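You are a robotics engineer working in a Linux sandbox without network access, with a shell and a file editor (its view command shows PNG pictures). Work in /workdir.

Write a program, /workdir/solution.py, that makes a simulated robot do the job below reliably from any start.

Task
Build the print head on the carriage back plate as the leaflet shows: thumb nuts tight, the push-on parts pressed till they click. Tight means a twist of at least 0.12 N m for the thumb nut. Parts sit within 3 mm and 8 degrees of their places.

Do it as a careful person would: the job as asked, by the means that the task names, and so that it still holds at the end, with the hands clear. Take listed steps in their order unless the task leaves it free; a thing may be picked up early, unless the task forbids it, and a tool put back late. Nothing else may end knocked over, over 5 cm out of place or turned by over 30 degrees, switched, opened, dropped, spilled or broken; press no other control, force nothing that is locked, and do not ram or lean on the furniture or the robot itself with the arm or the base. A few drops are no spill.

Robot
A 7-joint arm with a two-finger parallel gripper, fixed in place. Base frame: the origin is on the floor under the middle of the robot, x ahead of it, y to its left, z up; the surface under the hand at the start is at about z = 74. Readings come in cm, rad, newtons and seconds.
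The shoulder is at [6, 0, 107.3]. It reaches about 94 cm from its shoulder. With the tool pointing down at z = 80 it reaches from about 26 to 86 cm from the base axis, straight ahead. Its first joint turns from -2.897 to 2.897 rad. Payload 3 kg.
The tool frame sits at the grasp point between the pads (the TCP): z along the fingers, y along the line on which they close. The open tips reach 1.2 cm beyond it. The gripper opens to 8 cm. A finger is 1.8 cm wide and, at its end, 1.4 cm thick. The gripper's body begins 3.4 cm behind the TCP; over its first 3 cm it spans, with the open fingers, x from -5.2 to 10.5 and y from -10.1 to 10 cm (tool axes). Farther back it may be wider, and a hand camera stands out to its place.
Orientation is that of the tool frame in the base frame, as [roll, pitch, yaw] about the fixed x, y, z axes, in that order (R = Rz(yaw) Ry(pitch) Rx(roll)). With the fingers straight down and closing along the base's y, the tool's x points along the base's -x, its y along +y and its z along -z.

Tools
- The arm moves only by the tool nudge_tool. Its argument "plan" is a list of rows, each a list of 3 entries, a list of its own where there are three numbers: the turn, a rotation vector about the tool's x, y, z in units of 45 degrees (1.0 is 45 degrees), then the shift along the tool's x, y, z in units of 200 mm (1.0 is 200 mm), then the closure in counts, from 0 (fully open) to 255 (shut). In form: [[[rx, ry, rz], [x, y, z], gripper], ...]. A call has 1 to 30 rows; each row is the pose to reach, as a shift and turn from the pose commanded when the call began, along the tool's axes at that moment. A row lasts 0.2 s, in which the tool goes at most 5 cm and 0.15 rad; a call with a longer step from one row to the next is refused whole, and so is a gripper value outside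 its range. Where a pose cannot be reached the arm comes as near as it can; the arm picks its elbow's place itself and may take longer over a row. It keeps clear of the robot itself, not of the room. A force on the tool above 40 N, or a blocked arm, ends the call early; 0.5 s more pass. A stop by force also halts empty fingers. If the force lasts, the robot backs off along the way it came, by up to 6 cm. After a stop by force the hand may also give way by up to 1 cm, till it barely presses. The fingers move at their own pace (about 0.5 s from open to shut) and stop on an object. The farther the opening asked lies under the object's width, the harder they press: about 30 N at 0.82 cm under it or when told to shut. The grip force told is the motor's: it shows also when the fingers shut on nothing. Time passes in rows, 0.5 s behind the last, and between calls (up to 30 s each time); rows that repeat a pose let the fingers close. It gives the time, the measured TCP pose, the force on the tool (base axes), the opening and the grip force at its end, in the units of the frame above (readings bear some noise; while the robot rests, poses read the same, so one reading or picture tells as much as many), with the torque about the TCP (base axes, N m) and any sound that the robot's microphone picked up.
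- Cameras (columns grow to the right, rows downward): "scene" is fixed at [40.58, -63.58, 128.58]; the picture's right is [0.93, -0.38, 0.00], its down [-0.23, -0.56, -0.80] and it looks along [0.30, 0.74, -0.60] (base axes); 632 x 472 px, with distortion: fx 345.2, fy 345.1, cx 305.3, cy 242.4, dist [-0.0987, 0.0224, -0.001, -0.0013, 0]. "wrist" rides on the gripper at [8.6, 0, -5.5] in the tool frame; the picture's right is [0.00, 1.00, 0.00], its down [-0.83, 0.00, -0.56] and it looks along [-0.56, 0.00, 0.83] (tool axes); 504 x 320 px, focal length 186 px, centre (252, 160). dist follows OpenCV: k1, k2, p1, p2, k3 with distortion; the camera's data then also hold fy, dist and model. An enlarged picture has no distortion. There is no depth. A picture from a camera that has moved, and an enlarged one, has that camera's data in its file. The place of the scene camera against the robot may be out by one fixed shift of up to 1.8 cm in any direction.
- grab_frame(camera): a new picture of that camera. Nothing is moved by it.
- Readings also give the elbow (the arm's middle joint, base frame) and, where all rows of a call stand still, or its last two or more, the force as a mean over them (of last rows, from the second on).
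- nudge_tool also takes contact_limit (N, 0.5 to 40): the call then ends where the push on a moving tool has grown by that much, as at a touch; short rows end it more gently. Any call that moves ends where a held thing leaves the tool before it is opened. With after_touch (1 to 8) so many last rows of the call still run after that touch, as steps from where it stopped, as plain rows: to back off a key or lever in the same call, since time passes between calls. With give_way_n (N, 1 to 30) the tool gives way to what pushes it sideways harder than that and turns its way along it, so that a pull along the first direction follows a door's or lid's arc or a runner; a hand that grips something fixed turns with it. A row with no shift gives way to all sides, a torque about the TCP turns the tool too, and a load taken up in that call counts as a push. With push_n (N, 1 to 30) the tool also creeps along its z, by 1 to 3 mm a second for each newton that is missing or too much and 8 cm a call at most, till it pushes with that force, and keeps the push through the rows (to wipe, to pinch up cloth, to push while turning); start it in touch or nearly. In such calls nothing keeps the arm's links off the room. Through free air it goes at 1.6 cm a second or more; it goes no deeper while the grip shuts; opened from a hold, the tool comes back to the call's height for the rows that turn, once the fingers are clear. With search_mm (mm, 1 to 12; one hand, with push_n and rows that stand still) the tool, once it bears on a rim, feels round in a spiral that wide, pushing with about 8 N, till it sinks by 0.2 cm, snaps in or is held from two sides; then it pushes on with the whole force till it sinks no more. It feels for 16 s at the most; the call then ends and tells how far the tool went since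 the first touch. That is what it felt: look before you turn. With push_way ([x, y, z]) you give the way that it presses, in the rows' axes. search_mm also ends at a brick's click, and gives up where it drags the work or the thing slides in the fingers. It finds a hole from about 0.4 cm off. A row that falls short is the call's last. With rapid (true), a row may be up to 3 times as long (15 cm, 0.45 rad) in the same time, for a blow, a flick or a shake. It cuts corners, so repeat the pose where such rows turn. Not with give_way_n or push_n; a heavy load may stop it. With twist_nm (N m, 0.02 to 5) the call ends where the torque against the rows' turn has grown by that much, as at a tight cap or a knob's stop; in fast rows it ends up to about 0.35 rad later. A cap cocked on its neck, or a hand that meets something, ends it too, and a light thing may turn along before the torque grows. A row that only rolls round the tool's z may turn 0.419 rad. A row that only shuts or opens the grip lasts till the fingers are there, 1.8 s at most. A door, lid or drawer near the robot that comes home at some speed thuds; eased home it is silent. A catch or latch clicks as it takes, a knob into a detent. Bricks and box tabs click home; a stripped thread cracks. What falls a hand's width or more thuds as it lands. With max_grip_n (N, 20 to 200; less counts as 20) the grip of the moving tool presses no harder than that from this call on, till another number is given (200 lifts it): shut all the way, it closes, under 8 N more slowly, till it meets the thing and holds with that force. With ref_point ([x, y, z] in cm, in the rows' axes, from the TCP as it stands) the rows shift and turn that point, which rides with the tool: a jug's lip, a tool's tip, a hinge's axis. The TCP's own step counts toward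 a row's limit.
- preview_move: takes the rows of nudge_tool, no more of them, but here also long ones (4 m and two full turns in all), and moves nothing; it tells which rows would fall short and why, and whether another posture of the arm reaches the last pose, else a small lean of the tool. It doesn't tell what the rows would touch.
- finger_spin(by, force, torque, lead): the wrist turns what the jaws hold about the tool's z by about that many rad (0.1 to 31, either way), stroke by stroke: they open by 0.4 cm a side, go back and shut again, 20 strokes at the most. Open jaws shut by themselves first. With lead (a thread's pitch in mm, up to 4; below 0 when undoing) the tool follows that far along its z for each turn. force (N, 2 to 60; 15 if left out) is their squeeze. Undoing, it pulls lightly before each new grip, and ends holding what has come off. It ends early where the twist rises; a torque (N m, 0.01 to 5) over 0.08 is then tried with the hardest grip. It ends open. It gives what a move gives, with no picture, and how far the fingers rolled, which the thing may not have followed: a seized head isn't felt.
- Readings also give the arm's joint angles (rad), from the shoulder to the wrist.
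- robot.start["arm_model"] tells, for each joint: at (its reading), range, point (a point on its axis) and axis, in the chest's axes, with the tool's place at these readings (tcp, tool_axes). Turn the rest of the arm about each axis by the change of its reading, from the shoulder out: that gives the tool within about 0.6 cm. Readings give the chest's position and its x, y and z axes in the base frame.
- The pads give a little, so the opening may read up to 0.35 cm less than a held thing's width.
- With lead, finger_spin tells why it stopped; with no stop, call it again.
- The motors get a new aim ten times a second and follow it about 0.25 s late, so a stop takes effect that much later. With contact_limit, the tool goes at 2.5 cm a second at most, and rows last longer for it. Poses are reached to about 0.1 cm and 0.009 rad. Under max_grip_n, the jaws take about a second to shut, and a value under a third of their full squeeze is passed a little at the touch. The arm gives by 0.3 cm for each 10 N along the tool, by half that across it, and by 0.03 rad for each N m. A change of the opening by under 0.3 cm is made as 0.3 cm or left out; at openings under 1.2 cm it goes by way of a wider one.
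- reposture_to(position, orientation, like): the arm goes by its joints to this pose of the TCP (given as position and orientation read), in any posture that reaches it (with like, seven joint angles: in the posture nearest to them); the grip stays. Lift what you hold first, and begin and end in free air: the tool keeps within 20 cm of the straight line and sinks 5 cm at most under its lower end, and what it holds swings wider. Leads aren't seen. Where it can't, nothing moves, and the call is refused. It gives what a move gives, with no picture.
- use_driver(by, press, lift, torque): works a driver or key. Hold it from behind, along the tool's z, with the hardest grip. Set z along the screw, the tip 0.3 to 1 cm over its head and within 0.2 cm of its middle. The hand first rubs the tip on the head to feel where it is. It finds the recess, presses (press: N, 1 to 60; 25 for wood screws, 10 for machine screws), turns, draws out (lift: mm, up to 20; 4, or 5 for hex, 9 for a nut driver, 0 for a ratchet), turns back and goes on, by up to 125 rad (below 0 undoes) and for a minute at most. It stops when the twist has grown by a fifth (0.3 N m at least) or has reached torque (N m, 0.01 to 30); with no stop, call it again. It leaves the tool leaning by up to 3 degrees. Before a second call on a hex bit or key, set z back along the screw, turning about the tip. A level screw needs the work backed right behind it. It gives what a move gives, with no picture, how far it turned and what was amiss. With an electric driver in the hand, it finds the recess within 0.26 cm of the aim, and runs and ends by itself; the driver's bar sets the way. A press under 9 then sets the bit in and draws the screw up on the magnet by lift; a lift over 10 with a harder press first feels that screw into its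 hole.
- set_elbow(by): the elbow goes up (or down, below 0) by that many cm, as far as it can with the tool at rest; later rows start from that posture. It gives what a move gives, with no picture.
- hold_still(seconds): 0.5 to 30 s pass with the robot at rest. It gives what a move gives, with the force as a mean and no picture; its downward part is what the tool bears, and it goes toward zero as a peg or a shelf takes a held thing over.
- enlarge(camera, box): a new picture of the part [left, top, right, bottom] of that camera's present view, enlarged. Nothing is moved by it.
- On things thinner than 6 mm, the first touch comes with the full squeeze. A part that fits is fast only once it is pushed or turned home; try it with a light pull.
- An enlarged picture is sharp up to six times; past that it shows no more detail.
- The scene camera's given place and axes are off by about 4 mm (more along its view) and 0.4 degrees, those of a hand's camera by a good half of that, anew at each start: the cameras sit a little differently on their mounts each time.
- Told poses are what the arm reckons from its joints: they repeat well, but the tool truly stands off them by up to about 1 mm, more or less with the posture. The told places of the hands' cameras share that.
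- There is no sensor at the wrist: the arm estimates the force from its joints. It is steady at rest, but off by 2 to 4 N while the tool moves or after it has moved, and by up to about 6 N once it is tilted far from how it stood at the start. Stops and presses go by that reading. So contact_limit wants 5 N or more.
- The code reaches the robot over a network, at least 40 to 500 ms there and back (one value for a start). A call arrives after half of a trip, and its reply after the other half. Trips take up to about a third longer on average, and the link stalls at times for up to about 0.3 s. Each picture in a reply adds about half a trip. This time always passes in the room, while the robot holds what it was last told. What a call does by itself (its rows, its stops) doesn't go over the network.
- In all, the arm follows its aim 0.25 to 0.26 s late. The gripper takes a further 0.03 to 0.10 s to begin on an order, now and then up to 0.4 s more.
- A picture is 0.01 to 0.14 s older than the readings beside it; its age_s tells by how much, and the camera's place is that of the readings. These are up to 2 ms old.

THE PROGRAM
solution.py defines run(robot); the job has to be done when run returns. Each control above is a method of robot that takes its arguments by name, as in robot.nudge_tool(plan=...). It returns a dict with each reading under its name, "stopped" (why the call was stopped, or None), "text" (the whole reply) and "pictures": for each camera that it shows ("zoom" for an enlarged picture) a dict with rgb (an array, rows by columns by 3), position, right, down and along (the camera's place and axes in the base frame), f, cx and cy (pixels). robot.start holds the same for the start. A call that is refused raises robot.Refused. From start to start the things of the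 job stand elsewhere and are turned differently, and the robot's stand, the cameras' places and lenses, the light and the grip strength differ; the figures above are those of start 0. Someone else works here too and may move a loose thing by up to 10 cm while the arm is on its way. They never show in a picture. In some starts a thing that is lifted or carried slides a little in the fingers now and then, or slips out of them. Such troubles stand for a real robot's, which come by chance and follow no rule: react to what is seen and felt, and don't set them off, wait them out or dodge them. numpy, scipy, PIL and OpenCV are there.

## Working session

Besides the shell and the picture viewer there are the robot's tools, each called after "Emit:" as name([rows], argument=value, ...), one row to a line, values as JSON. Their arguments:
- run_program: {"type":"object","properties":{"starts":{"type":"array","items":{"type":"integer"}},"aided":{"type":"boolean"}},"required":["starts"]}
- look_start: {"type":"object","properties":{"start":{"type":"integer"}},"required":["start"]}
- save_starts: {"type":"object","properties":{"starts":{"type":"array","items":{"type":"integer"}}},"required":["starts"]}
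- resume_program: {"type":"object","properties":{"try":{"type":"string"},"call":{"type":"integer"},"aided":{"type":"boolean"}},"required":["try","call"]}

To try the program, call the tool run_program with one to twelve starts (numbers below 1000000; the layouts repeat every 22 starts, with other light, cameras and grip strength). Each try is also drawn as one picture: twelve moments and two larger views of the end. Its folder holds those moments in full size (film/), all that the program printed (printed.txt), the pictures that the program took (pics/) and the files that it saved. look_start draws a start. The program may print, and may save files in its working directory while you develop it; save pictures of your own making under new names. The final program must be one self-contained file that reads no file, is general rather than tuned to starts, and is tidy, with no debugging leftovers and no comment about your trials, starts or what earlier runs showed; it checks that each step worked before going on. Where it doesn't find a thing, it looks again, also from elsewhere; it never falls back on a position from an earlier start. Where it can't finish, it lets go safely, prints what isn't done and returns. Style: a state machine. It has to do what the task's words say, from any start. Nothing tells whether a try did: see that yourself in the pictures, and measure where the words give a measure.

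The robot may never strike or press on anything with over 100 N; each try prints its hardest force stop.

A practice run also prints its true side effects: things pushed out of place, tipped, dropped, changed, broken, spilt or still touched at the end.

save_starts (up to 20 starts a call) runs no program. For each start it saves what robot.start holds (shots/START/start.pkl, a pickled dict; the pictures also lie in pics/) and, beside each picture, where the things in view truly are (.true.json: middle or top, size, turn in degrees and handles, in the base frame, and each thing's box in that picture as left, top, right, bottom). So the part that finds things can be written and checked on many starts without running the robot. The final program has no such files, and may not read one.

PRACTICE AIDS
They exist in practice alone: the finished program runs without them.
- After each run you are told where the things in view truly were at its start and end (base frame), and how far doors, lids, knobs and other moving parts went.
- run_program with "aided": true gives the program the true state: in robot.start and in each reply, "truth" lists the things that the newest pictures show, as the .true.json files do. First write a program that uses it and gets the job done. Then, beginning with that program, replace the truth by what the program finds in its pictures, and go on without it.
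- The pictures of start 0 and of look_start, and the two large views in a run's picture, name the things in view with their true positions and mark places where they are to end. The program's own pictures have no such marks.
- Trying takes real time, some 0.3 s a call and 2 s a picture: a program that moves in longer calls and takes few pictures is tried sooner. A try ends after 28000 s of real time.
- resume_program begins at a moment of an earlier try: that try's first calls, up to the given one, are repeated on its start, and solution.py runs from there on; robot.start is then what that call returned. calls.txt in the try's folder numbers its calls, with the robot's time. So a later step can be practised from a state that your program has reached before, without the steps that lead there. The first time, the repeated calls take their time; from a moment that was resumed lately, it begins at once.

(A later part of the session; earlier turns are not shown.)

```bash
cd /workdir && cat src/f_arm*
```

```text
# ----------------------------------------------------------------------------------------------
# The arm and its hand camera
# ----------------------------------------------------------------------------------------------

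SHOULDER = np.array([6.0, 0.0, 107.3])
DOWN = turn(Y, math.pi)
FULL_OPENING = 8.0
ROLL_MIDDLE = 0.785
LONGEST_STRETCH = 70.3
GIVE = 0.03  # cm for each N along the fingers
FIRM_GRIP = 100  # N; more than the fingers have, but they close slowly under any limit


def tool_pose(position, heading, lean=0.0):
    """Fingers down, the camera looking along the heading; a lean above zero lowers the camera's side."""
    return pose(position, Z * heading) @ turn(Y, -lean) @ DOWN


def polar(position):
    x, y = position[:2] - SHOULDER[:2]
    return np.array([math.hypot(x, y), math.atan2(y, x), position[2]])


def from_polar(radius, azimuth, z):
    return np.array([SHOULDER[0] + radius * math.cos(azimuth), radius * math.sin(azimuth), z])


def wrist_roll(tool):
    """How far the last joint stands from the middle of its range."""
    return wrap(math.atan2(-tool[0, 1], tool[1, 1]) - polar(tool[:3, 3])[1] - ROLL_MIDDLE)


def stretch(tool):
    """How far the upper arm and the forearm have to span."""
    wrist = tool[:3, 3] - 20.7 * tool[:3, 2] - SHOULDER
    along = wrist @ tool[:3, 2]
    return math.hypot(along, norm(wrist - along * tool[:3, 2]) - 8.8)


def in_reach(tool):
    """Whether the arm gets there with some travel left in its joints."""
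    radius, azimuth, _ = polar(tool[:3, 3])
    outward = math.atan2(tool[:2, 2] @ (math.cos(azimuth), math.sin(azimuth)), -tool[2, 2])
    return 22 < stretch(tool) < LONGEST_STRETCH and abs(wrist_roll(tool)) < 2.55 and outward < max(0.05, 0.0127 * radius - 0.36)


def path(start, end, step=4.0, turn_step=0.13):
    """Poses that lead round the shoulder from start to end, within the arm's reach and the last joint's range."""
    first, last = polar(start[:3, 3]), polar(end[:3, 3])
    swing = wrist_roll(end) + last[1] - wrist_roll(start) - first[1]
    rest = rotvec_of(turn(Z, -swing) @ end @ inverse(start))
    length = norm((last - first) * (1, max(first[0], last[0]), 1))
    count = max(1, math.ceil(length / step), math.ceil((abs(swing) + norm(rest)) / turn_step))
    longest = max(LONGEST_STRETCH, stretch(start), stretch(end))
    poses = []
    for done in np.arange(1, count + 1) / count:
        tool = turn(Z, done * swing) @ pose(rotvec=done * rest) @ start
        radius, azimuth, z = first + done * (last - first)
        tool[:3, 3] = from_polar(radius, azimuth, z)
        tool[:3, 3] = from_polar(radius - max(stretch(tool) - longest, 0), azimuth, z)
        poses.append(tool)
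    return poses


class Arm:
    """Moves to poses of the base frame. The robot takes steps from its commanded pose, which aim keeps track of."""

    def __init__(self, robot):
        self.robot = robot
        self.asked_opening = FULL_OPENING
        self._read(robot.start)
        self.aim = self.tool

    def _read(self, reply):
        self.reply = reply
        self.tool = pose(reply["position"], Rotation.from_euler("xyz", reply["orientation"]).as_rotvec())
        self.opening = reply["gripper_width"]
        self.stopped = bool(reply["stopped"])
        self.clicked = any(sound in str(reply.get("heard")) for sound in ("snap", "click"))

    def follow(self, poses, openings=None, **options):
        """Runs one row for each pose; tells whether it got through all of them."""
        openings = openings or [self.asked_opening] * len(poses)
        steps = [inverse(self.aim) @ frame for frame in poses]
        rows = [
            [(rotvec_of(step) / (math.pi / 4)).tolist(), (step[:3, 3] / 20).tolist(), closure_for(opening)]
            for step, opening in zip(steps, openings)
        ]
        self._read(self.robot.nudge_tool(plan=rows, **options))
        self.asked_opening = openings[-1]
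        self.aim = self.tool if self.stopped else poses[-1]
        return not self.stopped

    def move(self, target, opening=None):
        """Goes through free air; tells whether it arrived."""
        poses = path(self.aim, target)
        for first in range(0, len(poses), 22):
            some = poses[first : first + 22]
            self.follow(some, None if opening is None else [opening] * len(some))
            error = twist_between(some[-1], self.tool)
            if self.stopped or norm(error[:3]) > 0.6 or norm(error[3:]) > 0.05:
                self.aim = self.tool
                return False
        self.aim = nudged(self.aim, error * np.where(np.abs(error) > 0.15, 1, 0.3))
        return True

    def rise(self, height, opening=None):
        return self.move(shift(z=height) @ self.aim, opening)

    def descend(self, drops, limit, aside=(0, 0), up=Z):
        """Goes down in a straight line, a row for each of the drops, till it touches; tells whether it did."""
        start = shift(*aside) @ self.aim
        if not self.follow([shift(*-drop * up) @ start for drop in drops], contact_limit=limit):
            self.aim = shift(*up * ((self.tool - start)[:3, 3] @ up)) @ start
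        return self.stopped

    def press(self, force, rows=5):
        """Pushes down with a force and eases off again; tells whether something clicked."""
        start = self.aim
        self.follow([start] * rows, push_n=force)
        clicked, reached = self.clicked, shift(z=self.tool[2, 3] - start[2, 3]) @ start
        self.aim = shift(z=-GIVE * max(self.reply["ft_force"][2], 0)) @ reached
        self.follow([reached])
        return clicked or self.clicked

    def grip(self, opening, force=FIRM_GRIP):
        for _ in range(3):
            if self.follow([self.aim], [opening], max_grip_n=force):
                break


def closure_for(opening):
    return int(np.clip(round(255 * (1 - opening / FULL_OPENING)), 0, 255))


class Eye:
    def __init__(self, robot, arm):
        self.robot = robot
        self.arm = arm
        self.whole = robot.start["pictures"]["wrist"]
        self.told_mount = inverse(arm.tool) @ camera_pose(self.whole)
        self.mount = self.told_mount

    def _picture(self, data):
        fingers = (finger_shape(self.arm.opening), inverse(self.mount))
        return Picture(data, self.arm.tool, self.mount, [fingers])

    def wide(self):
        return self._picture(self.robot.grab_frame(camera="wrist")["pictures"]["wrist"])

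    def enlarged(self, centre, zoom):
        size = np.array(self.whole["rgb"].shape[1::-1])
        half = size / 2 / np.clip(zoom, 1.01, 6)
        centre = np.clip(centre, half + 0.01, size - half - 0.01)
        box = np.concatenate([centre - half, centre + half]).tolist()
        return self._picture(self.robot.enlarge(camera="wrist", box=box)["pictures"]["zoom"])

    def on(self, points, margin=0.4):
        """A picture that just holds the points, with a margin in cm."""
        whole = Picture(self.whole, self.arm.tool, self.mount)
        pixels = whole.project(points) + 0.5
        border = margin * whole.focal / norm(np.mean(points, axis=0) - whole.camera[:3, 3])
        low, high = pixels.min(axis=0) - border, pixels.max(axis=0) + border
        return self.enlarged((low + high) / 2, (whole.size / (high - low)).min())

    def calibrate(self):
        """Finds where the camera truly sits from how it sees the fingers; tells whether that worked."""
        fingers = finger_shape(FULL_OPENING)
        tips = [apply(self.arm.tool, fingers.points[fingers.points[:, 1] * side > 0]) for side in SIDES]
        sights = [(self.on(points, 0.8), fingers) for points in tips]
        for picture, _ in sights:
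            picture.blockers = []

        def frames_of(state):
            return [inverse(nudged(self.told_mount, state))] * len(sights)

        offsets = lattice(0.08, (0.96, 0.96, 0.96))
        turned = -offsets @ self.told_mount[:3, :3]
        scores = sum(picture.match(fingers, inverse(self.told_mount), turned, 0.05) for picture, _ in sights)
        fit = fit_edges(sights, frames_of, [0.3] * 3 + [0.003] * 3, (*offsets[scores.argmax()], 0, 0, 0), (7, 5, 3, 2, 2))
        self.mount = nudged(self.told_mount, fit.state)
        return fit.share > 0.68

    def refine(self, pictures, shape, frame):
        """Fits a thing and the camera's place on the hand together to pictures from several sides."""

        def frames_of(state):
            return [inverse(picture.tool @ nudged(self.mount, state[6:])) @ nudged(frame, state[:6]) for picture in pictures]

        spreads = (1, 1, 0.3, 0.002, 0.002, 0.2, 0.01, 0.01, 0.01, 0.002, 0.002, 0.002)
        fit = fit_edges([(picture, shape) for picture in pictures], frames_of, spreads, reaches=(10, 8, 6, 4, 3, 2, 2))
        fit.frame = nudged(frame, fit.state[:6])
        if fit.share > 0.6:
            self.mount = nudged(self.mount, fit.state[6:])
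        return fit
```

```bash
cd /workdir && cat src/g_plan*
```

```text
# ----------------------------------------------------------------------------------------------
# What stands on the bench, and where the hand has room
# ----------------------------------------------------------------------------------------------

CELL = 0.2
CELLS = 640
TALLEST_PART = 4.6
WALL = 5.2
LEAFLET_SLOPE = 1.45
MARGINS = (0.0, 0.2, 0.4, 0.6, 1.0, 1.4)


class Bench:
    """The things on the bench, and a map of heights in which all that is neither wood nor a part is furniture."""

    def __init__(self, frame):
        self.holder, self.back = Thing(HOLDER, frame), Thing(BACK, frame)
        self.mounted = [self.back]
        self.loose = []
        self.failed = []  # poses of the tool at which a part could not be taken
        self.corner = frame[:2, 3] - CELL * CELLS / 2
        self.grid = np.dstack([self.corner + CELL * np.dstack(np.mgrid[:CELLS, :CELLS][::-1]), np.full((CELLS, CELLS), TABLE)])
        self.slant = np.full((CELLS, CELLS), np.inf)
        self.free = np.zeros((CELLS, CELLS), bool)
        self.furniture = np.zeros((CELLS, CELLS), np.float32)

    @property
    def things(self):
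        return [self.holder, *self.mounted, *self.loose]

    @property
    def sure_things(self):
        return [thing for thing in self.things if thing.sure]

    def seat_of(self, step):
        return self.back.frame @ shift(*step.seat)

    def follow(self, thing, frame):
        """Shifts and turns the print head in its holder so that one of its parts lies under the frame."""
        change = level_change(thing.frame, frame)
        for part in self.mounted:
            part.frame = change @ part.frame

    def add(self, thing):
        """Lists a loose part in place of any that were thought to be where it is, unless they were seen better."""
        rivals = [other for other in self.loose if other.overlaps(thing)]
        if thing.merit == math.inf or all(other.merit < thing.merit for other in rivals):
            self.loose = [other for other in self.loose if other not in rivals] + [thing]

    def has_room_for(self, thing):
        """Whether a part can be where it seems to be: not in the bench, the holder, a loose part or one of its kind."""
        x, y, _ = apply(inverse(self.holder.frame), thing.middle)
        in_holder = abs(x) < 8.8 and abs(y - 0.5) < 5.2 and not thing.perched
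        others = [other for other in self.sure_things if other.kind is thing.kind or (other in self.loose and other.kind is not PLATE)]
        return thing.corners[:, 2].min() > TABLE - 0.4 and not in_holder and not any(other.overlaps(thing) for other in others)

    def may_hold(self, point):
        """Whether a part could lie with its middle at the point, which is neither in the air nor deep in furniture."""
        row, column = self.cells(point)
        near = self.heights()[max(row - 10, 0) : row + 11, max(column - 10, 0) : column + 11]
        return near.min() < WALL + 5 * self.free[row, column] and point[2] - TABLE < near.max() + 3

    def cells(self, points):
        columns, rows = np.moveaxis(np.clip((points[..., :2] - self.corner) / CELL + 0.5, 0, CELLS - 1).astype(int), -1, 0)
        return rows, columns

    def record(self, picture):
        """Takes note of where the bench is free; of all pictures, the one from most nearly above counts."""
        explained = bare_wood(picture)
        for thing in self.things:
            explained |= grown(silhouette(picture, thing), 8)
        pixels = picture.project(self.grid)
        slant = np.linalg.norm(self.grid[..., :2] - picture.camera[:2, 3], axis=2)
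        better = picture.inside(pixels) & (slant < self.slant + 0.5)
        self.slant[better] = slant[better]
        self.free[better] = sample(explained.astype(np.float32), pixels)[better] > 0.9
        for thing in self.things:
            self.free |= self._draw(np.zeros((CELLS, CELLS), np.float32), thing) > 0
        self._raise_furniture()

    def _raise_furniture(self):
        """Furniture is taken to rise from its foot like a hill, and large pieces to start with a wall."""
        seen = np.isfinite(self.slant)
        labels, _ = ndimage.label(ndimage.binary_opening(self.free & seen, disc(2)))
        floor = np.isin(labels, np.nonzero(np.bincount(labels.ravel())[1:] * CELL**2 > 300)[0] + 1)
        blocked = ndimage.binary_opening(~floor & seen, disc(1)).astype(np.uint8)
        large = np.zeros_like(blocked)
        for contour in cv2.findContours(blocked, cv2.RETR_EXTERNAL, cv2.CHAIN_APPROX_SIMPLE)[0]:
            hull = cv2.convexHull(contour)
            if cv2.contourArea(contour) * CELL**2 > 25:
                cv2.fillPoly(large, [hull if cv2.contourArea(hull) * CELL**2 < 400 else contour], 1)
        large = large[tuple(ndimage.distance_transform_edt(~seen, return_distances=False, return_indices=True))] | large
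        large = cv2.morphologyEx(large, cv2.MORPH_CLOSE, disc(1.6 / CELL))
        depth, leaflets = ndimage.distance_transform_edt(blocked | large) * CELL, self._leaflet_depth(large)
        others = np.maximum((depth > 0) * (0.8 + 1.5 * depth), large * WALL)
        self.furniture = np.where(leaflets > 0, LEAFLET_SLOPE * leaflets, others).clip(max=28).astype(np.float32)

    def _leaflet_depth(self, large):
        """The leaflets stand well behind the holder and lean back: how far each of their cells is from their foot."""
        square = cv2.getRotationMatrix2D((CELLS / 2, CELLS / 2), math.degrees(yaw_of(self.holder.frame)), 1)
        behind = cv2.warpAffine(large, square, large.shape, flags=cv2.INTER_NEAREST) > 0
        behind[: CELLS // 2 + round(19 / CELL)] = False
        depth = (np.cumsum(behind, axis=0) * CELL).astype(np.float32)
        return cv2.warpAffine(depth, square, large.shape, flags=cv2.WARP_INVERSE_MAP) * large

    def _draw(self, heights, thing):
        for corners, _, _ in thing.kind.shape.solids:
            corners = apply(thing.frame, corners)
            hull = cv2.convexHull(np.round((corners[:, :2] - self.corner) / CELL * 16).astype(np.int32))
            left, top, width, height = cv2.boundingRect(np.clip(hull // 16, 0, CELLS - 1))
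            window = heights[top : top + height + 1, left : left + width + 1]
            solid = np.zeros(window.shape, np.float32)
            cv2.fillConvexPoly(solid, hull - 16 * np.int32([left, top]), corners[:, 2].max() - TABLE, shift=4)
            np.maximum(window, solid, out=window)
        return heights

    def heights(self, without=(), added=()):
        heights = self.furniture.copy()
        for thing in (*self.things, *added):
            if thing not in without:
                self._draw(heights, thing)
        return heights


class Room:
    """The room that the bench leaves, if some things are taken away and others are added."""

    def __init__(self, bench, without=(), added=()):
        self.bench = bench
        heights = bench.heights(without, added)
        self.layers = [TABLE + cv2.dilate(heights, disc(margin / CELL)) for margin in MARGINS]

    def around(self, points, below=0.0):
        """The widest margin that the points keep sideways; below zero, how deep they would strike something."""
        cells = self.bench.cells(points)
        depths = [(layer[cells] + below - points[:, 2]).max() for layer in self.layers]
        return max((margin for margin, depth in zip(MARGINS, depths) if depth <= 0), default=-depths[0])

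    def for_hand(self, tool, opening):
        points, below = hand_points(round(opening, 1))
        return self.around(apply(tool, points), below)

    def sight(self, tool, point):
        """Whether the camera has a free view of the point."""
        return self.around(np.linspace(point, apply(tool, (8.6, 0, -5.5)), 30)[3:]) >= 0.2

    def travel_height(self, start, end, opening, load=None):
        """The height of the tool at which it and the points that it carries pass over everything on the way."""
        points, below = hand_points(round(opening, 1))
        if load is not None:
            points, below = np.vstack([points, load]), np.concatenate([below, np.zeros(len(load))])
        least = TALLEST_PART if norm(end[:2, 3] - start[:2, 3]) > 3 else 0
        needs = []
        for tool in [start, *path(start, end, 1.2, 0.1)]:
            placed = apply(tool, points)
            ground = np.maximum(self.layers[4][self.bench.cells(placed)], TABLE + least)
            needs.append(tool[2, 3] + (ground + below - placed[:, 2]).max())
        return max(needs) + 0.8


# ----------------------------------------------------------------------------------------------
# Choosing how to take a part and where to bring it
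# ----------------------------------------------------------------------------------------------

SPARE_OPENING = 0.9
HOVER = 4.0
DRAG = 7.0
DRAG_OPENING = 1.0
LEANS = np.radians((0, 8, -8, 16, -16, 22, -22, 28, -28, -36))
SKEWS = np.radians((-50, -40, -30, -20, -10, 10, 20, 30, 40, 50))
LIFTS = (0.4, 0.7, 1.0)
RIGHTING_LEAN = math.radians(-50)
HEADINGS = np.arange(24) * FULL_TURN / 24


@dataclass
class Grasp:
    grip: Grip
    heading: float
    lean: float
    skew: float  # the angle by which the closing fingers turn the part
    tool: np.ndarray
    room: float = 0.0
    merit: float = 0.0

    @property
    def opening(self):
        return self.grip.width / math.cos(self.skew) + 2.8 * abs(math.tan(self.skew)) + SPARE_OPENING


def hand_over(point, heading, lean):
    """The pose of the tool above the point at which the fingertips are on its level."""
    return tool_pose(point + Z * (1.2 * math.cos(lean) + 0.9 * abs(math.sin(lean))), heading, lean)


def tips_on(thing, grip, lean):
    """Where the fingertips take a part that lies level."""
    tips = apply(thing.frame, grip.point)
    if thing.upright:
        return tips
    low, high = thing.corners[:, 2].min(), thing.corners[:, 2].max()
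    middle = thing.kind.middle.copy()
    if lean == RIGHTING_LEAN:
        middle[2] = max(middle[2], thing.kind.top - 0.5)
    return np.append((tips if grip.axis[2] else apply(thing.frame, middle))[:2], max(low + 0.15, high - 1.7))


def headings_for(thing, grip):
    """The headings of the hand at which the fingers close along the grip's axis, on a part that lies level."""
    if not thing.kind.period and abs(thing.frame[2, 2]) > 0.5:
        return HEADINGS
    axis = thing.frame[:3, :3] @ grip.axis if thing.kind.period else np.cross(thing.frame[:3, 2], Z)
    return [math.atan2(axis[1], axis[0]) + side * math.pi / 2 for side in SIDES] if abs(axis[2]) < 0.5 else []


def grasps(thing, room, leans, skews=(0,), lifts=(0,)):
    """All ways within reach to take the thing, the best first; lifts make the fingers take it higher up."""
    tilt, up = thing.tilt, thing.up
    level = Thing(thing.kind, inverse(tilt) @ thing.frame)
    top = apply(level.frame, thing.kind.painted)[:, 2].max()
    found = []
    for grip in thing.kind.grips:
        for heading, lean, skew, lift in product(headings_for(level, grip), leans, skews, lifts):
            tips = tips_on(level, grip, lean) + Z * lift
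            grasp = Grasp(grip, heading + skew, lean, skew, tilt @ hand_over(tips, heading + skew, lean))
            if abs(skew) > grip.skew or grasp.opening > FULL_OPENING or (lift and tips[2] > top - 0.35):
                continue
            if in_reach(grasp.tool) and in_reach(shift(*HOVER * up) @ grasp.tool):
                failures = sum(norm(twist_between(tool, grasp.tool) * (1, 1, 1, 3, 3, 3)) < 1 for tool in room.bench.failed)
                ways = (0, 1.5, HOVER) if up[2] < 0.99 else (0,)
                grasp.room = min(room.for_hand(shift(*way * up) @ grasp.tool, grasp.opening) for way in ways) if failures < 2 else -math.inf
                effort = 0.6 * math.acos(min(-grasp.tool[2, 2], 1)) + abs(skew) + 0.5 * lift + 0.06 * abs(wrist_roll(grasp.tool))
                grasp.merit = min(grasp.room, 1.0) + 0.3 * room.sight(grasp.tool, thing.middle) - effort - 0.5 * failures
                found.append(grasp)
    return sorted(found, key=lambda grasp: -grasp.merit)


def best_seating(kind, seat, hold, width, room):
    """(merit, turn of the part on its seat) for a part that has the pose hold in the tool's frame."""
    options = []
    for angle in np.arange(0, FULL_TURN - 0.01, kind.period or FULL_TURN / 24):
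        tool = seat @ turn(Z, angle) @ inverse(hold)
        if in_reach(tool):
            margin = room.for_hand(tool, width + 0.5)
            view = room.sight(tool, seat[:3, 3] + Z)
            options.append((min(margin, 0.6) + 0.3 * view - 0.1 * abs(wrist_roll(tool)), angle))
    return max(options, default=None)


@dataclass
class Plan:
    thing: Thing
    grasp: Grasp
    to_seat: bool  # if not, the part is set down where it can be taken better
    turn_up: bool = False
    drag: np.ndarray = None  # if given, the part is not gripped but dragged so far

    def __post_init__(self):
        self.hold = inverse(nudged(self.grasp.tool, np.append(np.zeros(5), -self.grasp.skew))) @ self.thing.frame


def mounting_plan(thing, seat, room):
    """A plan that takes an upright part straight to its seat."""
    for grasp in grasps(thing, room, LEANS[:1]) if thing.upright else ():
        plan = Plan(thing, grasp, to_seat=True)
        if grasp.grip.mounts and grasp.room >= 0.2 and best_seating(thing.kind, seat, plan.hold, grasp.grip.width, room):
            return plan
    return None


def righting_plan(thing, room):
    """A plan that takes a fallen part from its top end with a steep lean, so that the hand can turn it up."""
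    for grasp in grasps(thing, room, [RIGHTING_LEAN]):
        if grasp.room >= 0.2 and (thing.frame[:3, 2] @ direction(grasp.heading) > 0.7 or thing.frame[2, 2] < -0.7):
            return Plan(thing, grasp, to_seat=False, turn_up=True)
    return None


def shifting_plan(thing, room, least_room=0.2):
    """A plan that takes the part in whichever way there is."""
    for skews, lifts in (((0,), (0,)), ((0,), LIFTS), (SKEWS, (0,)), (SKEWS[4:6], LIFTS)):
        for grasp in grasps(thing, room, LEANS, skews, lifts):
            if grasp.room >= least_room:
                return Plan(thing, grasp, to_seat=False)
    return None


def useful_plan(thing, seat, room):
    return mounting_plan(thing, seat, room) if thing.upright else righting_plan(thing, room)


def clearing_plan(thing, bench):
    """A plan that takes away a loose neighbour which keeps the hand from the part."""
    others = sorted((other for other in bench.loose if other is not thing), key=lambda other: norm(other.middle - thing.middle))
    near = [other for other in others[:6] if norm(other.middle - thing.middle) < 17]
    if shifting_plan(thing, Room(bench, [thing, *near])):
        for group in (group for count in (1, 2, 3) for group in combinations(near, count)):
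            if shifting_plan(thing, Room(bench, [thing, *group])):
                plan = best_of(shifting_plan(other, Room(bench, [other])) for other in group)
                if plan:
                    return plan
    return None


def dragging_plan(thing, bench):
    """A plan that sets the fingertips behind the part and drags it to where it can be taken."""
    room, crowded = Room(bench, [thing]), Room(bench)
    outline = apply(thing.frame, thing.kind.shape.points) + 0.1 * Z
    plans = []
    for heading, side in product(HEADINGS, SIDES):
        way = side * direction(heading)
        if min(room.around(outline + distance * way) for distance in np.arange(1, DRAG + 1)) < 0.2:
            continue
        rear = thing.middle - way * ((thing.middle - thing.corners) @ way).max()
        for lean, gap in product(LEANS, (1.3, 1.8, 2.3)):
            tool = hand_over((*(rear - gap * way)[:2], TABLE + 0.4), heading, lean)
            poses = [shift(*distance * way) @ tool for distance in np.linspace(0, gap + DRAG, 5)]
            if all(map(in_reach, poses)) and crowded.for_hand(tool, DRAG_OPENING) >= 0.2:
                margin = min(room.for_hand(one, DRAG_OPENING) for one in poses)
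                if margin >= 0.2:
                    grasp = Grasp(Grip(X, DRAG_OPENING - SPARE_OPENING, ()), heading, lean, 0, tool, margin)
                    grasp.merit = min(margin, 1.0) - 0.6 * abs(lean) - 0.3 * norm(thing.middle[:2] - tool[:2, 3])
                    plans.append(Plan(thing, grasp, to_seat=False, drag=(gap - 0.9 + DRAG) * way))
                    break
    for plan in sorted(plans, key=lambda plan: -plan.grasp.merit):
        if shifting_plan(Thing(thing.kind, shift(*DRAG * unit(plan.drag)) @ thing.frame), room, 0.6):
            return plan
    return None


def best_of(plans):
    return max(filter(None, plans), key=lambda plan: plan.grasp.merit + plan.to_seat + plan.thing.share, default=None)


def plan_for(things, seat, bench):
    """The most direct plan that brings one of the parts nearer to the seat; with no seat, out into the open."""
    rooms = [(thing, Room(bench, [thing])) for thing in things]
    return (
        (seat is not None and best_of(useful_plan(thing, seat, room) for thing, room in rooms))
        or best_of(shifting_plan(thing, room) for thing, room in rooms)
        or best_of(clearing_plan(thing, bench) for thing in things)
        or best_of(dragging_plan(thing, bench) for thing in things if not thing.perched)
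        or best_of(shifting_plan(thing, room, -0.3) for thing, room in rooms)
    )


def hemmed_in(bench, steps):
    """The loose parts that the hand would no longer get at when their turn comes."""
    found = []
    for thing in bench.loose:
        last = max(index for index, step in enumerate(steps) if step.kind is thing.kind)
        built = [Thing(step.kind, bench.seat_of(step)) for step in steps[:last]]
        if not shifting_plan(thing, Room(bench, bench.loose, built), 0.4):
            found.append(thing)
    return found


def free_spots(bench, near):
    """Spots in easy reach with much room round them, the best first."""
    room = ndimage.distance_transform_edt((bench.heights() == 0) & np.isfinite(bench.slant))[::10, ::10].ravel() * CELL
    spots = bench.grid[::10, ::10].reshape(-1, 3)
    radii = np.linalg.norm(spots[:, :2] - SHOULDER[:2], axis=1)
    distances = sum(np.linalg.norm(spots - place, axis=1) for place in (near, bench.holder.middle))
    merits = np.minimum(room, 9) - 0.3 * np.maximum(np.abs(radii - 52) - 8, 0) - 0.04 * distances
    return spots[np.argsort(-merits)[:12]]


def gaps_below(tool, hold, plan):
    """How far the held part and the hand are above the bench."""
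    points, below = hand_points(round(plan.grasp.opening, 1))
    part = apply(tool @ hold, plan.thing.kind.shape.corners)[:, 2].min()
    return np.array([part, (apply(tool, points)[:, 2] - below).min() - 0.1]) - TABLE


def setting_down(plan, hold, seat, bench):
    """The tool's pose at which the held part rests on a free spot, from where it can be taken further."""
    kind, room = plan.thing.kind, Room(bench)

    def mishap(lean):
        part, hand = gaps_below(tool_pose(TABLE * Z, 0, lean), hold, plan)
        return plan.grasp.lean + math.pi / 2 - lean + 0.35 * max(part - hand, 0)

    lean = min(plan.grasp.lean + np.radians(np.arange(50, 91)), key=mishap) if plan.turn_up else plan.grasp.lean
    fallback = None
    for spot in free_spots(bench, plan.thing.middle):
        for heading in polar(spot)[1] + np.radians(sorted(range(-105, 196, 15), key=abs)):
            tool = tool_pose(spot, heading, lean)
            tool[2, 3] -= gaps_below(tool, hold, plan).min()
            clear = room.around(apply(shift(z=0.3) @ tool @ hold, kind.shape.points)) >= 1.0
            if clear and in_reach(tool) and room.for_hand(tool, plan.grasp.opening) >= 0.6:
                rest = settled(kind, tool @ hold)
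                outward = direction(polar(spot)[1])
                if all(useful_plan(Thing(kind, shift(*way * outward) @ rest), seat, room) for way in (0, -2, 2)):
                    return tool
                fallback = tool if fallback is None else fallback
    return fallback


def settled(kind, frame):
    """The pose in which the part comes to rest on the bench if it is let go."""
    level = inverse(Thing(kind, frame).tilt) @ frame
    return shift(z=TABLE - apply(level, kind.shape.corners)[:, 2].min()) @ level
```

```bash
cd /workdir && sed -n 1,330p src/h_job*
```

```text
# ----------------------------------------------------------------------------------------------
# The job, as a state machine: each state is a method that returns the next state
# ----------------------------------------------------------------------------------------------

SURVEY_HEIGHT = 25.0
SURVEY_SPOTS = [(x, y) for row, y in enumerate((-20, -2, 16)) for x in (-23, 0, 23)[:: 1 - 2 * (row % 2)]]
OUTER_SPOTS = [(42, 12), (42, -10), (30, -34), (10, -34), (-10, -34), (-30, -34), (-42, -10), (-42, 12)]
LOOK_GAP = 2.3
OVER_PINS = 0.35
MOST_TRIES = 18
MOST_PUSHES = 3
DITHERS = ((0, 0), (0, 0), (0.1, 0), (-0.1, 0), (0, 0.08), (0, -0.08))  # added to the aim after each miss of the pins
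SEAT_TOLERANCE = 0.17
CLICK_FORCES = (23, 30)

# How far a fit may stray from what is expected: the shift along x, y and z and the turn about them
IN_HOLDER = (0.12, 0.12, 0.03, 0.001, 0.001, 0.008)
IN_FINGERS = (0.3, 0.08, 0.2, 0.005, 0.05, 0.01)
ON_SEAT = (0.03, 0.03, 0.3, 0.02, 0.02, 0.03)

PITCH = 0.08
THREAD = 0.48  # how far a nut has to be screwed down
STROKE_LIMIT = 2.55
STROKE_OPENING = 2.6
TIGHT = 0.22  # N m
NUT_GRIP = 30  # N; the pads then slip on the nut before its thread comes to harm


class Job:
    def __init__(self, robot):
        self.arm = Arm(robot)
        self.eye = Eye(robot, self.arm)
        self.steps = leaflet()
        self.bench = None
        self.step = None
        self.plan = None
        self.hold = None  # the pose of the held part in the tool's frame
        self.angle = 0.0  # by how much that part is to be turned on its seat
        self.goal = None  # the pose of the tool once that part is home
        self.misses = 0
        self.fast = False  # whether that part has clicked home or resists the twist
        self.left = 0.0  # how far the nut has still to go down
        self.hints = []  # doubtful sightings of parts
        self.sought = None  # a part that has left its place, as it was last
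        self.searched = []  # where it has been looked for from close by
        self.places = None  # where a missing part is still to be looked for
        self.tumbled = {CLAMP}  # the kinds of parts that may lie other than upright
        self.early = []  # parts to be moved into the open before the print head is in the way

    def run(self, state=None):
        state = state or self.find_jig
        while state is not None:
            try:
                state = state()
            except self.arm.robot.Refused as refusal:
                state = None if state in (self.let_go, self.finish) else self.give_up(f"a move was refused ({refusal})")
        self.report()

    # ---- moving and looking ----

    def travel(self, target, opening=None):
        """Rises, passes over everything and sinks to the target; tells whether it arrived."""
        arm = self.arm
        load = None if self.hold is None else apply(self.hold, self.plan.thing.kind.shape.points)
        height = Room(self.bench).travel_height(arm.aim, target, max(arm.opening, opening or 0), load)
        up, over = (shift(z=max(height - end[2, 3], 0)) @ end for end in (arm.aim, target))
        return (
            (up[2, 3] < arm.aim[2, 3] + 0.1 or arm.move(up))
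            and arm.move(over, opening)
            and (over[2, 3] < target[2, 3] + 0.01 or arm.move(target))
        )

    @property
    def holding(self):
        return self.arm.opening > 0.5

    def block(self, picture, thing, others=None):
        """Tells the picture what may hide the thing in it."""
        back = inverse(picture.camera)
        near = [other for other in others or self.bench.things if norm(other.middle - thing.middle) < other.kind.radius + thing.kind.radius + 4]
        picture.blockers = [(other.kind.shape, back @ other.frame) for other in near if other is not thing]
        picture.blockers.append((finger_shape(self.arm.opening), back @ picture.tool))
        if self.hold is not None and thing is not self.plan.thing:
            picture.blockers.append((self.plan.thing.kind.shape, back @ picture.tool @ self.hold))

    def picture_of(self, thing, margin, also=np.zeros((0, 3))):
        picture = self.eye.on(np.vstack([thing.corners, also]), margin)
        self.block(picture, thing)
        return picture

    def go_to_see(self, spot, heading, height, slant):
        """Goes to where the camera looks down on the spot; tells whether it got there."""
        room = Room(self.bench)
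        for lean, way in product(np.radians((0, 7, 14, 21, 28)), (heading, polar(spot)[1])):
            tool = tool_pose((0, 0, 0), way, lean)
            tool[:3, 3] = spot + height * (Z - math.tan(slant + lean) * direction(way)) - (tool @ self.eye.mount)[:3, 3]
            if in_reach(tool) and room.for_hand(tool, FULL_OPENING) > 1 and self.travel(tool, FULL_OPENING):
                return True
        return False

    def scan(self, spot, heading):
        """Looks at the bench round the spot and brings the list of loose parts up to date."""
        bench = self.bench
        if not self.go_to_see(np.append(spot[:2], TABLE), heading, SURVEY_HEIGHT, 0.27):
            return None
        picture = self.eye.enlarged((252, 88), 1.8)
        for thing in list(bench.loose):
            if picture.inside(picture.project(thing.corners), 4).all():
                self.block(picture, thing)
                fit = fit_pose([picture], thing.kind.shape, thing.frame, LYING, (4, 3, 2, 2))
                if fit.share < 0.45 and fit.counts[0] > 30:
                    note("gone", thing.kind.name, thing.middle, fit.share)
                    bench.loose.remove(thing)
                    self.tumbled.add(thing.kind)
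        picture.blockers = []
        found, hints = detect(picture, bench.sure_things, self.tumbled)
        note("scan", spot, [(t.kind.name, t.middle.round(1).tolist(), round(t.share, 2)) for t in found], [(t.kind.name, t.middle[:2].round().tolist(), round(t.share, 2)) for t in hints if t.share > 0.5], pictures=[(picture, found)])
        for thing in filter(bench.has_room_for, found):
            bench.add(thing)
        self.hints += hints
        bench.record(picture)
        return picture

    def examine(self, place, sought):
        """Looks at the place from close by and from three sides; gives the sought part if it lies there in any way."""
        kind = sought.kind
        pictures = []
        for angle in (-1.1, 0.3, 1.7):
            if self.go_to_see(place, polar(place)[1] + angle, 13 + 0.5 * kind.radius, 0.5):
                pictures.append(self.eye.on([place], max(1.3 * kind.radius, 4.5)))
                self.block(pictures[-1], Thing(kind, pose(place)), self.bench.sure_things)
        if len(pictures) < 2:
            return None
        masks = [traces(picture, kind, self.bench.sure_things) for picture in pictures]
        thing = fit_anyhow(pictures, kind, centre_of(pictures, masks, place, kind.radius), sought.frame)
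        paint = max(painted(picture, kind.paint)[silhouette(picture, thing, kind.paint)].mean() for picture in pictures)
        note("examine", kind.name, place, thing.share, paint, thing.middle, thing.frame[2, :3], thing.corners[:, 2].min(), pictures=[(picture, [thing]) for picture in pictures])
        return thing if thing.share > 0.63 and paint > 0.25 and self.bench.has_room_for(thing) else None

    def find_base(self, picture, kind):
        """Finds a mounted part in the picture, and moves the print head along with it."""
        base = next(thing for thing in self.bench.mounted if thing.kind is kind)
        self.block(picture, base)
        fit = search(picture, kind.shape, [base.frame], 0.24, 0.04, IN_HOLDER)
        note("base", kind.name, fit.share, fit.counts, twist_between(base.frame, fit.frame), pictures=[(picture, [Thing(kind, fit.frame)])])
        if fit.share > 0.55 and fit.counts[0] >= 25:
            self.bench.follow(base, fit.frame)

    def look_at_held(self, points=np.zeros((0, 3))):
        """Finds how the part sits in the fingers; gives the picture, which also shows the points, if that worked."""
        thing = self.plan.thing
        thing.frame = self.arm.tool @ self.hold
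        back = inverse(self.eye.mount)
        for margin, reach, angles in ((0.5, 0.4, (0,)), (1.2, 1.0, np.arange(-0.7, 0.75, 0.1))):
            picture = self.picture_of(thing, margin, points)
            offsets = lattice(0.06, (reach, 0, reach))
            starts = []
            for hold in (turn(Y, angle) @ self.hold for angle in angles):
                scores = picture.match(thing.kind.shape, back @ hold, offsets @ back[:3, :3].T, 0.05)
                scores -= 0.05 * np.linalg.norm(offsets, axis=1)
                starts.append((scores.max(), shift(*offsets[scores.argmax()]) @ hold))
            start = max(starts, key=lambda start: start[0])[1]
            fit = fit_edges([(picture, thing.kind.shape)], lambda state: [back @ nudged(start, state)], IN_FINGERS, reaches=(8, 6, 4, 3, 2, 2))
            hold = nudged(start, fit.state)
            note("held", fit.share, twist_between(self.hold, hold), fit.spread[[0, 2, 4]], pictures=[(picture, [Thing(thing.kind, picture.tool @ hold)])])
            if fit.share > 0.55:
                self.hold = hold
                return picture
        return None

    # ---- states: getting to know the bench ----

    def find_jig(self):
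        """Calibrates the camera, and looks for the back plate from where the hand is and then all round."""
        arm, eye = self.arm, self.eye
        arm.grip(FULL_OPENING)
        calibrated = eye.calibrate()
        start = polar(arm.tool[:3, 3])[1]
        azimuths = sorted(np.arange(-1.8, 2.5, 0.6), key=lambda azimuth: abs(azimuth - start - 0.1))
        for azimuth in (None, *azimuths):
            if azimuth is not None:
                arm.move(tool_pose(from_polar(48, azimuth, TABLE + 26), azimuth))
                calibrated = calibrated or eye.calibrate()
            for guess in jig_guesses(eye.wide()) if calibrated else ():
                picture = eye.on(apply(guess, JIG_SHAPE.corners), 2)
                halves = [[guess @ turn(Z, half + angle) @ shift(y=-0.5) for angle in (-0.05, 0, 0.05)] for half in (0, math.pi)]
                fits = [search(picture, JIG_SHAPE, frames, 1.5, 0.25, (1, 1, 0.3, 0.002, 0.002, 0.2)) for frames in halves]
                fit = max(fits, key=lambda fit: fit.share)
                note("jig guess", [fit.share for fit in fits], fit.frame[:3, 3], yaw_of(fit.frame))
                if fit.share > 0.6:
                    self.bench = Bench(fit.frame)
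                    return self.measure_jig
        return self.give_up("the back plate was not found")

    def measure_jig(self):
        """Finds the studs exactly, from close by and from three sides."""
        holder = self.bench.holder
        pictures = []
        for angle in (-1.3, 0.2, 1.7):
            if self.travel(tool_pose(holder.frame[:3, 3] + Z * 11, polar(holder.middle)[1] + angle)):
                pictures.append(self.eye.on(apply(holder.frame, JIG_SHAPE.corners), 0.4))
        fit = self.eye.refine(pictures, JIG_SHAPE, holder.frame)
        note("jig", fit.frame[:3, 3], yaw_of(fit.frame), fit.shares, fit.state[:6], fit.state[6:], self.eye.mount[:3, 3], self.arm.reply["grasp_force"])
        if fit.share <= 0.6:
            return self.give_up("the back plate could not be made out")
        self.bench = Bench(pose(fit.frame[:3, 3], Z * yaw_of(fit.frame)))
        return self.survey

    def survey(self):
        bench = self.bench
        frame = bench.holder.frame
        pictures = [self.scan(apply(frame, (*spot, 0)), yaw_of(frame) + math.pi / 2) for spot in SURVEY_SPOTS]
        for picture in filter(None, pictures):
            bench.record(picture)
        return self.follow_hints

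    def missing(self, kind):
        return sum(step.kind is kind and step.thing is None for step in self.steps) > sum(thing.kind is kind for thing in self.bench.loose)

    def follow_hints(self):
        """Looks straight at the doubtful parts, and at what might be a part that is still missing."""
        for hint in self.bench.loose + sorted(self.hints, key=lambda hint: -hint.share)[:40]:
            if (hint in self.bench.loose and not hint.sure) or (hint.merit == 0 and hint.share > 0.4 and self.missing(hint.kind)):
                self.scan(hint.middle, polar(hint.middle)[1] + 0.3)
        self.early = hemmed_in(self.bench, self.steps)
        note("survey", len(self.bench.loose), "missing", [k.name for k in KINDS if self.missing(k)], "early", [t.kind.name for t in self.early])
        return self.choose

    def look_again(self):
        """Looks for the part that is missing, first where it is likeliest to be."""
        kind, frame = self.step.kind, self.bench.holder.frame
        self.tumbled.add(kind)
        if self.places is None:
            hints = sorted((hint for hint in self.hints if hint.kind is kind), key=lambda hint: -hint.share)
            spots = [apply(frame, (*spot, 0)) for spot in sorted(SURVEY_SPOTS + OUTER_SPOTS, key=norm)]
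            self.places = spots[:1] + [hint.middle for hint in hints[:2]] + spots[1:]
        if not self.places:
            return self.give_up(f"no {kind.name} was found")
        self.sought = Thing(kind, shift(*self.places.pop(0) - frame[:3, 3]) @ frame)
        return self.look_round

    def look_round(self):
        """Looks for the sought part round where it was last: on the bench, and then on top of other things."""
        bench, kind, middle = self.bench, self.sought.kind, self.sought.middle
        known, azimuth = bench.sure_things, polar(middle)[1]
        pictures = []
        for offset, angle in ((0, 0.3), (-5, -0.8), (5, 1.4)):
            pictures.append(self.scan(middle + offset * direction(azimuth), azimuth + angle))
            if any(thing.kind is kind and thing not in known for thing in bench.sure_things):
                return self.choose
        places = likely_places(list(filter(None, pictures)), kind, bench.sure_things, middle)
        note("likely", kind.name, [place.round(1).tolist() for place in places[:5]])
        fresh = [place for place in places if bench.may_hold(place) and all(norm(place - old) > 1 for old in self.searched)]
        for place in fresh[:3]:
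            thing = self.examine(place, self.sought)
            if thing:
                bench.add(thing)
                self.early.insert(0, thing)
                break
            self.searched.append(place)
        return self.choose

    def seek(self, thing):
        """Strikes a part off the list, to be looked for anew."""
        self.bench.loose = [other for other in self.bench.loose if other is not thing]
        self.tumbled.add(thing.kind)
        self.sought, self.searched = thing, []
        return self.look_round

    # ---- states: taking a part ----

    def choose(self):
        """Picks the next step of the leaflet, a part for it and the way to take that part."""
        bench = self.bench
        checkpoint(self)
        self.step = step = next((step for step in self.steps if step.thing is None), None)
        if step is None:
            return self.finish
        self.early = [thing for thing in self.early if thing in bench.loose]
        things = [thing for thing in bench.loose if thing.kind is step.kind]
        if not things and not self.early:
            return self.look_again
        step.tries += 1
        if step.tries > MOST_TRIES:
            return self.give_up(f"the {step.kind.name} could not be fitted")
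        self.places = None
        self.plan = plan_for(self.early[:1], None, bench) if self.early else plan_for(things, bench.seat_of(step), bench)
        if self.plan:
            return self.approach
        if self.early:
            self.early.pop(0)
            return self.choose
        return self.seek(things[0])

    def approach(self):
        """Hovers over the part and finds it exactly."""
        plan, thing, kind = self.plan, self.plan.thing, self.plan.thing.kind
        note("approach", thing.kind.name, thing.middle, "seat" if plan.to_seat else "right" if plan.turn_up else "shift" if plan.drag is None else "drag", thing.frame[2, :3], plan.grasp.heading, plan.grasp.lean, plan.grasp.skew, plan.grasp.room)
        if not self.travel(shift(*HOVER * thing.up) @ plan.grasp.tool, plan.grasp.opening):
            return self.back_off
        picture = self.picture_of(thing, max(5.5 - kind.radius, 1.5))
        angles = (0, -0.08, 0.08) if kind.period or not thing.upright else (0,)
        frames = [nudged(thing.frame, np.array([0, 0, 0, 0, 0, angle])) for angle in angles]
        fit = search(picture, kind.shape, frames, 0.8, 0.08, (0.5, 0.5, 0.04, 0.005, 0.005, 0.2))
        note("close look", fit.share, twist_between(thing.frame, fit.frame), pictures=[(picture, [Thing(thing.kind, fit.frame)])])
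        if (fit.share < 0.75 or kind in self.tumbled) and not thing.perched:
            other = identify(picture, kind, picture.project(apply(fit.frame, kind.patch)), kind.rests)
            if other.share > 0.6 and other.evidence > 1.2 * fit.evidence + 5:
                note("lies otherwise", other.share, other.evidence, fit.evidence, twist_between(fit.frame, other.frame), pictures=[(picture, [Thing(kind, other.frame)])])
                thing.frame = other.frame
                return self.choose
        if fit.share < 0.58:
            return self.seek(thing)
        tool = level_change(thing.frame, fit.frame) @ plan.grasp.tool
        thing.frame = fit.frame
        self.plan = replace(plan, grasp=replace(plan.grasp, tool=tool))
        if not self.arm.move(shift(*(HOVER - 1) * thing.up) @ tool) or self.arm.descend(np.linspace(0, HOVER - 1, 7)[1:], 12, up=thing.up):
            return self.back_off
        return self.take if plan.drag is None else self.drag

    def drag(self):
        arm, plan = self.arm, self.plan
        arm.follow([shift(*done * plan.drag) @ arm.aim for done in np.linspace(0, 1, 17)[1:]], contact_limit=14)
        note("dragged", twist_between(plan.grasp.tool, arm.tool), extra(arm.reply))
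        arm.move(shift(*-0.8 * unit(plan.drag)) @ arm.aim)
        arm.rise(HOVER)
        plan.thing.frame = shift(*DRAG * unit(plan.drag)) @ plan.thing.frame
        return self.seek(plan.thing)
```

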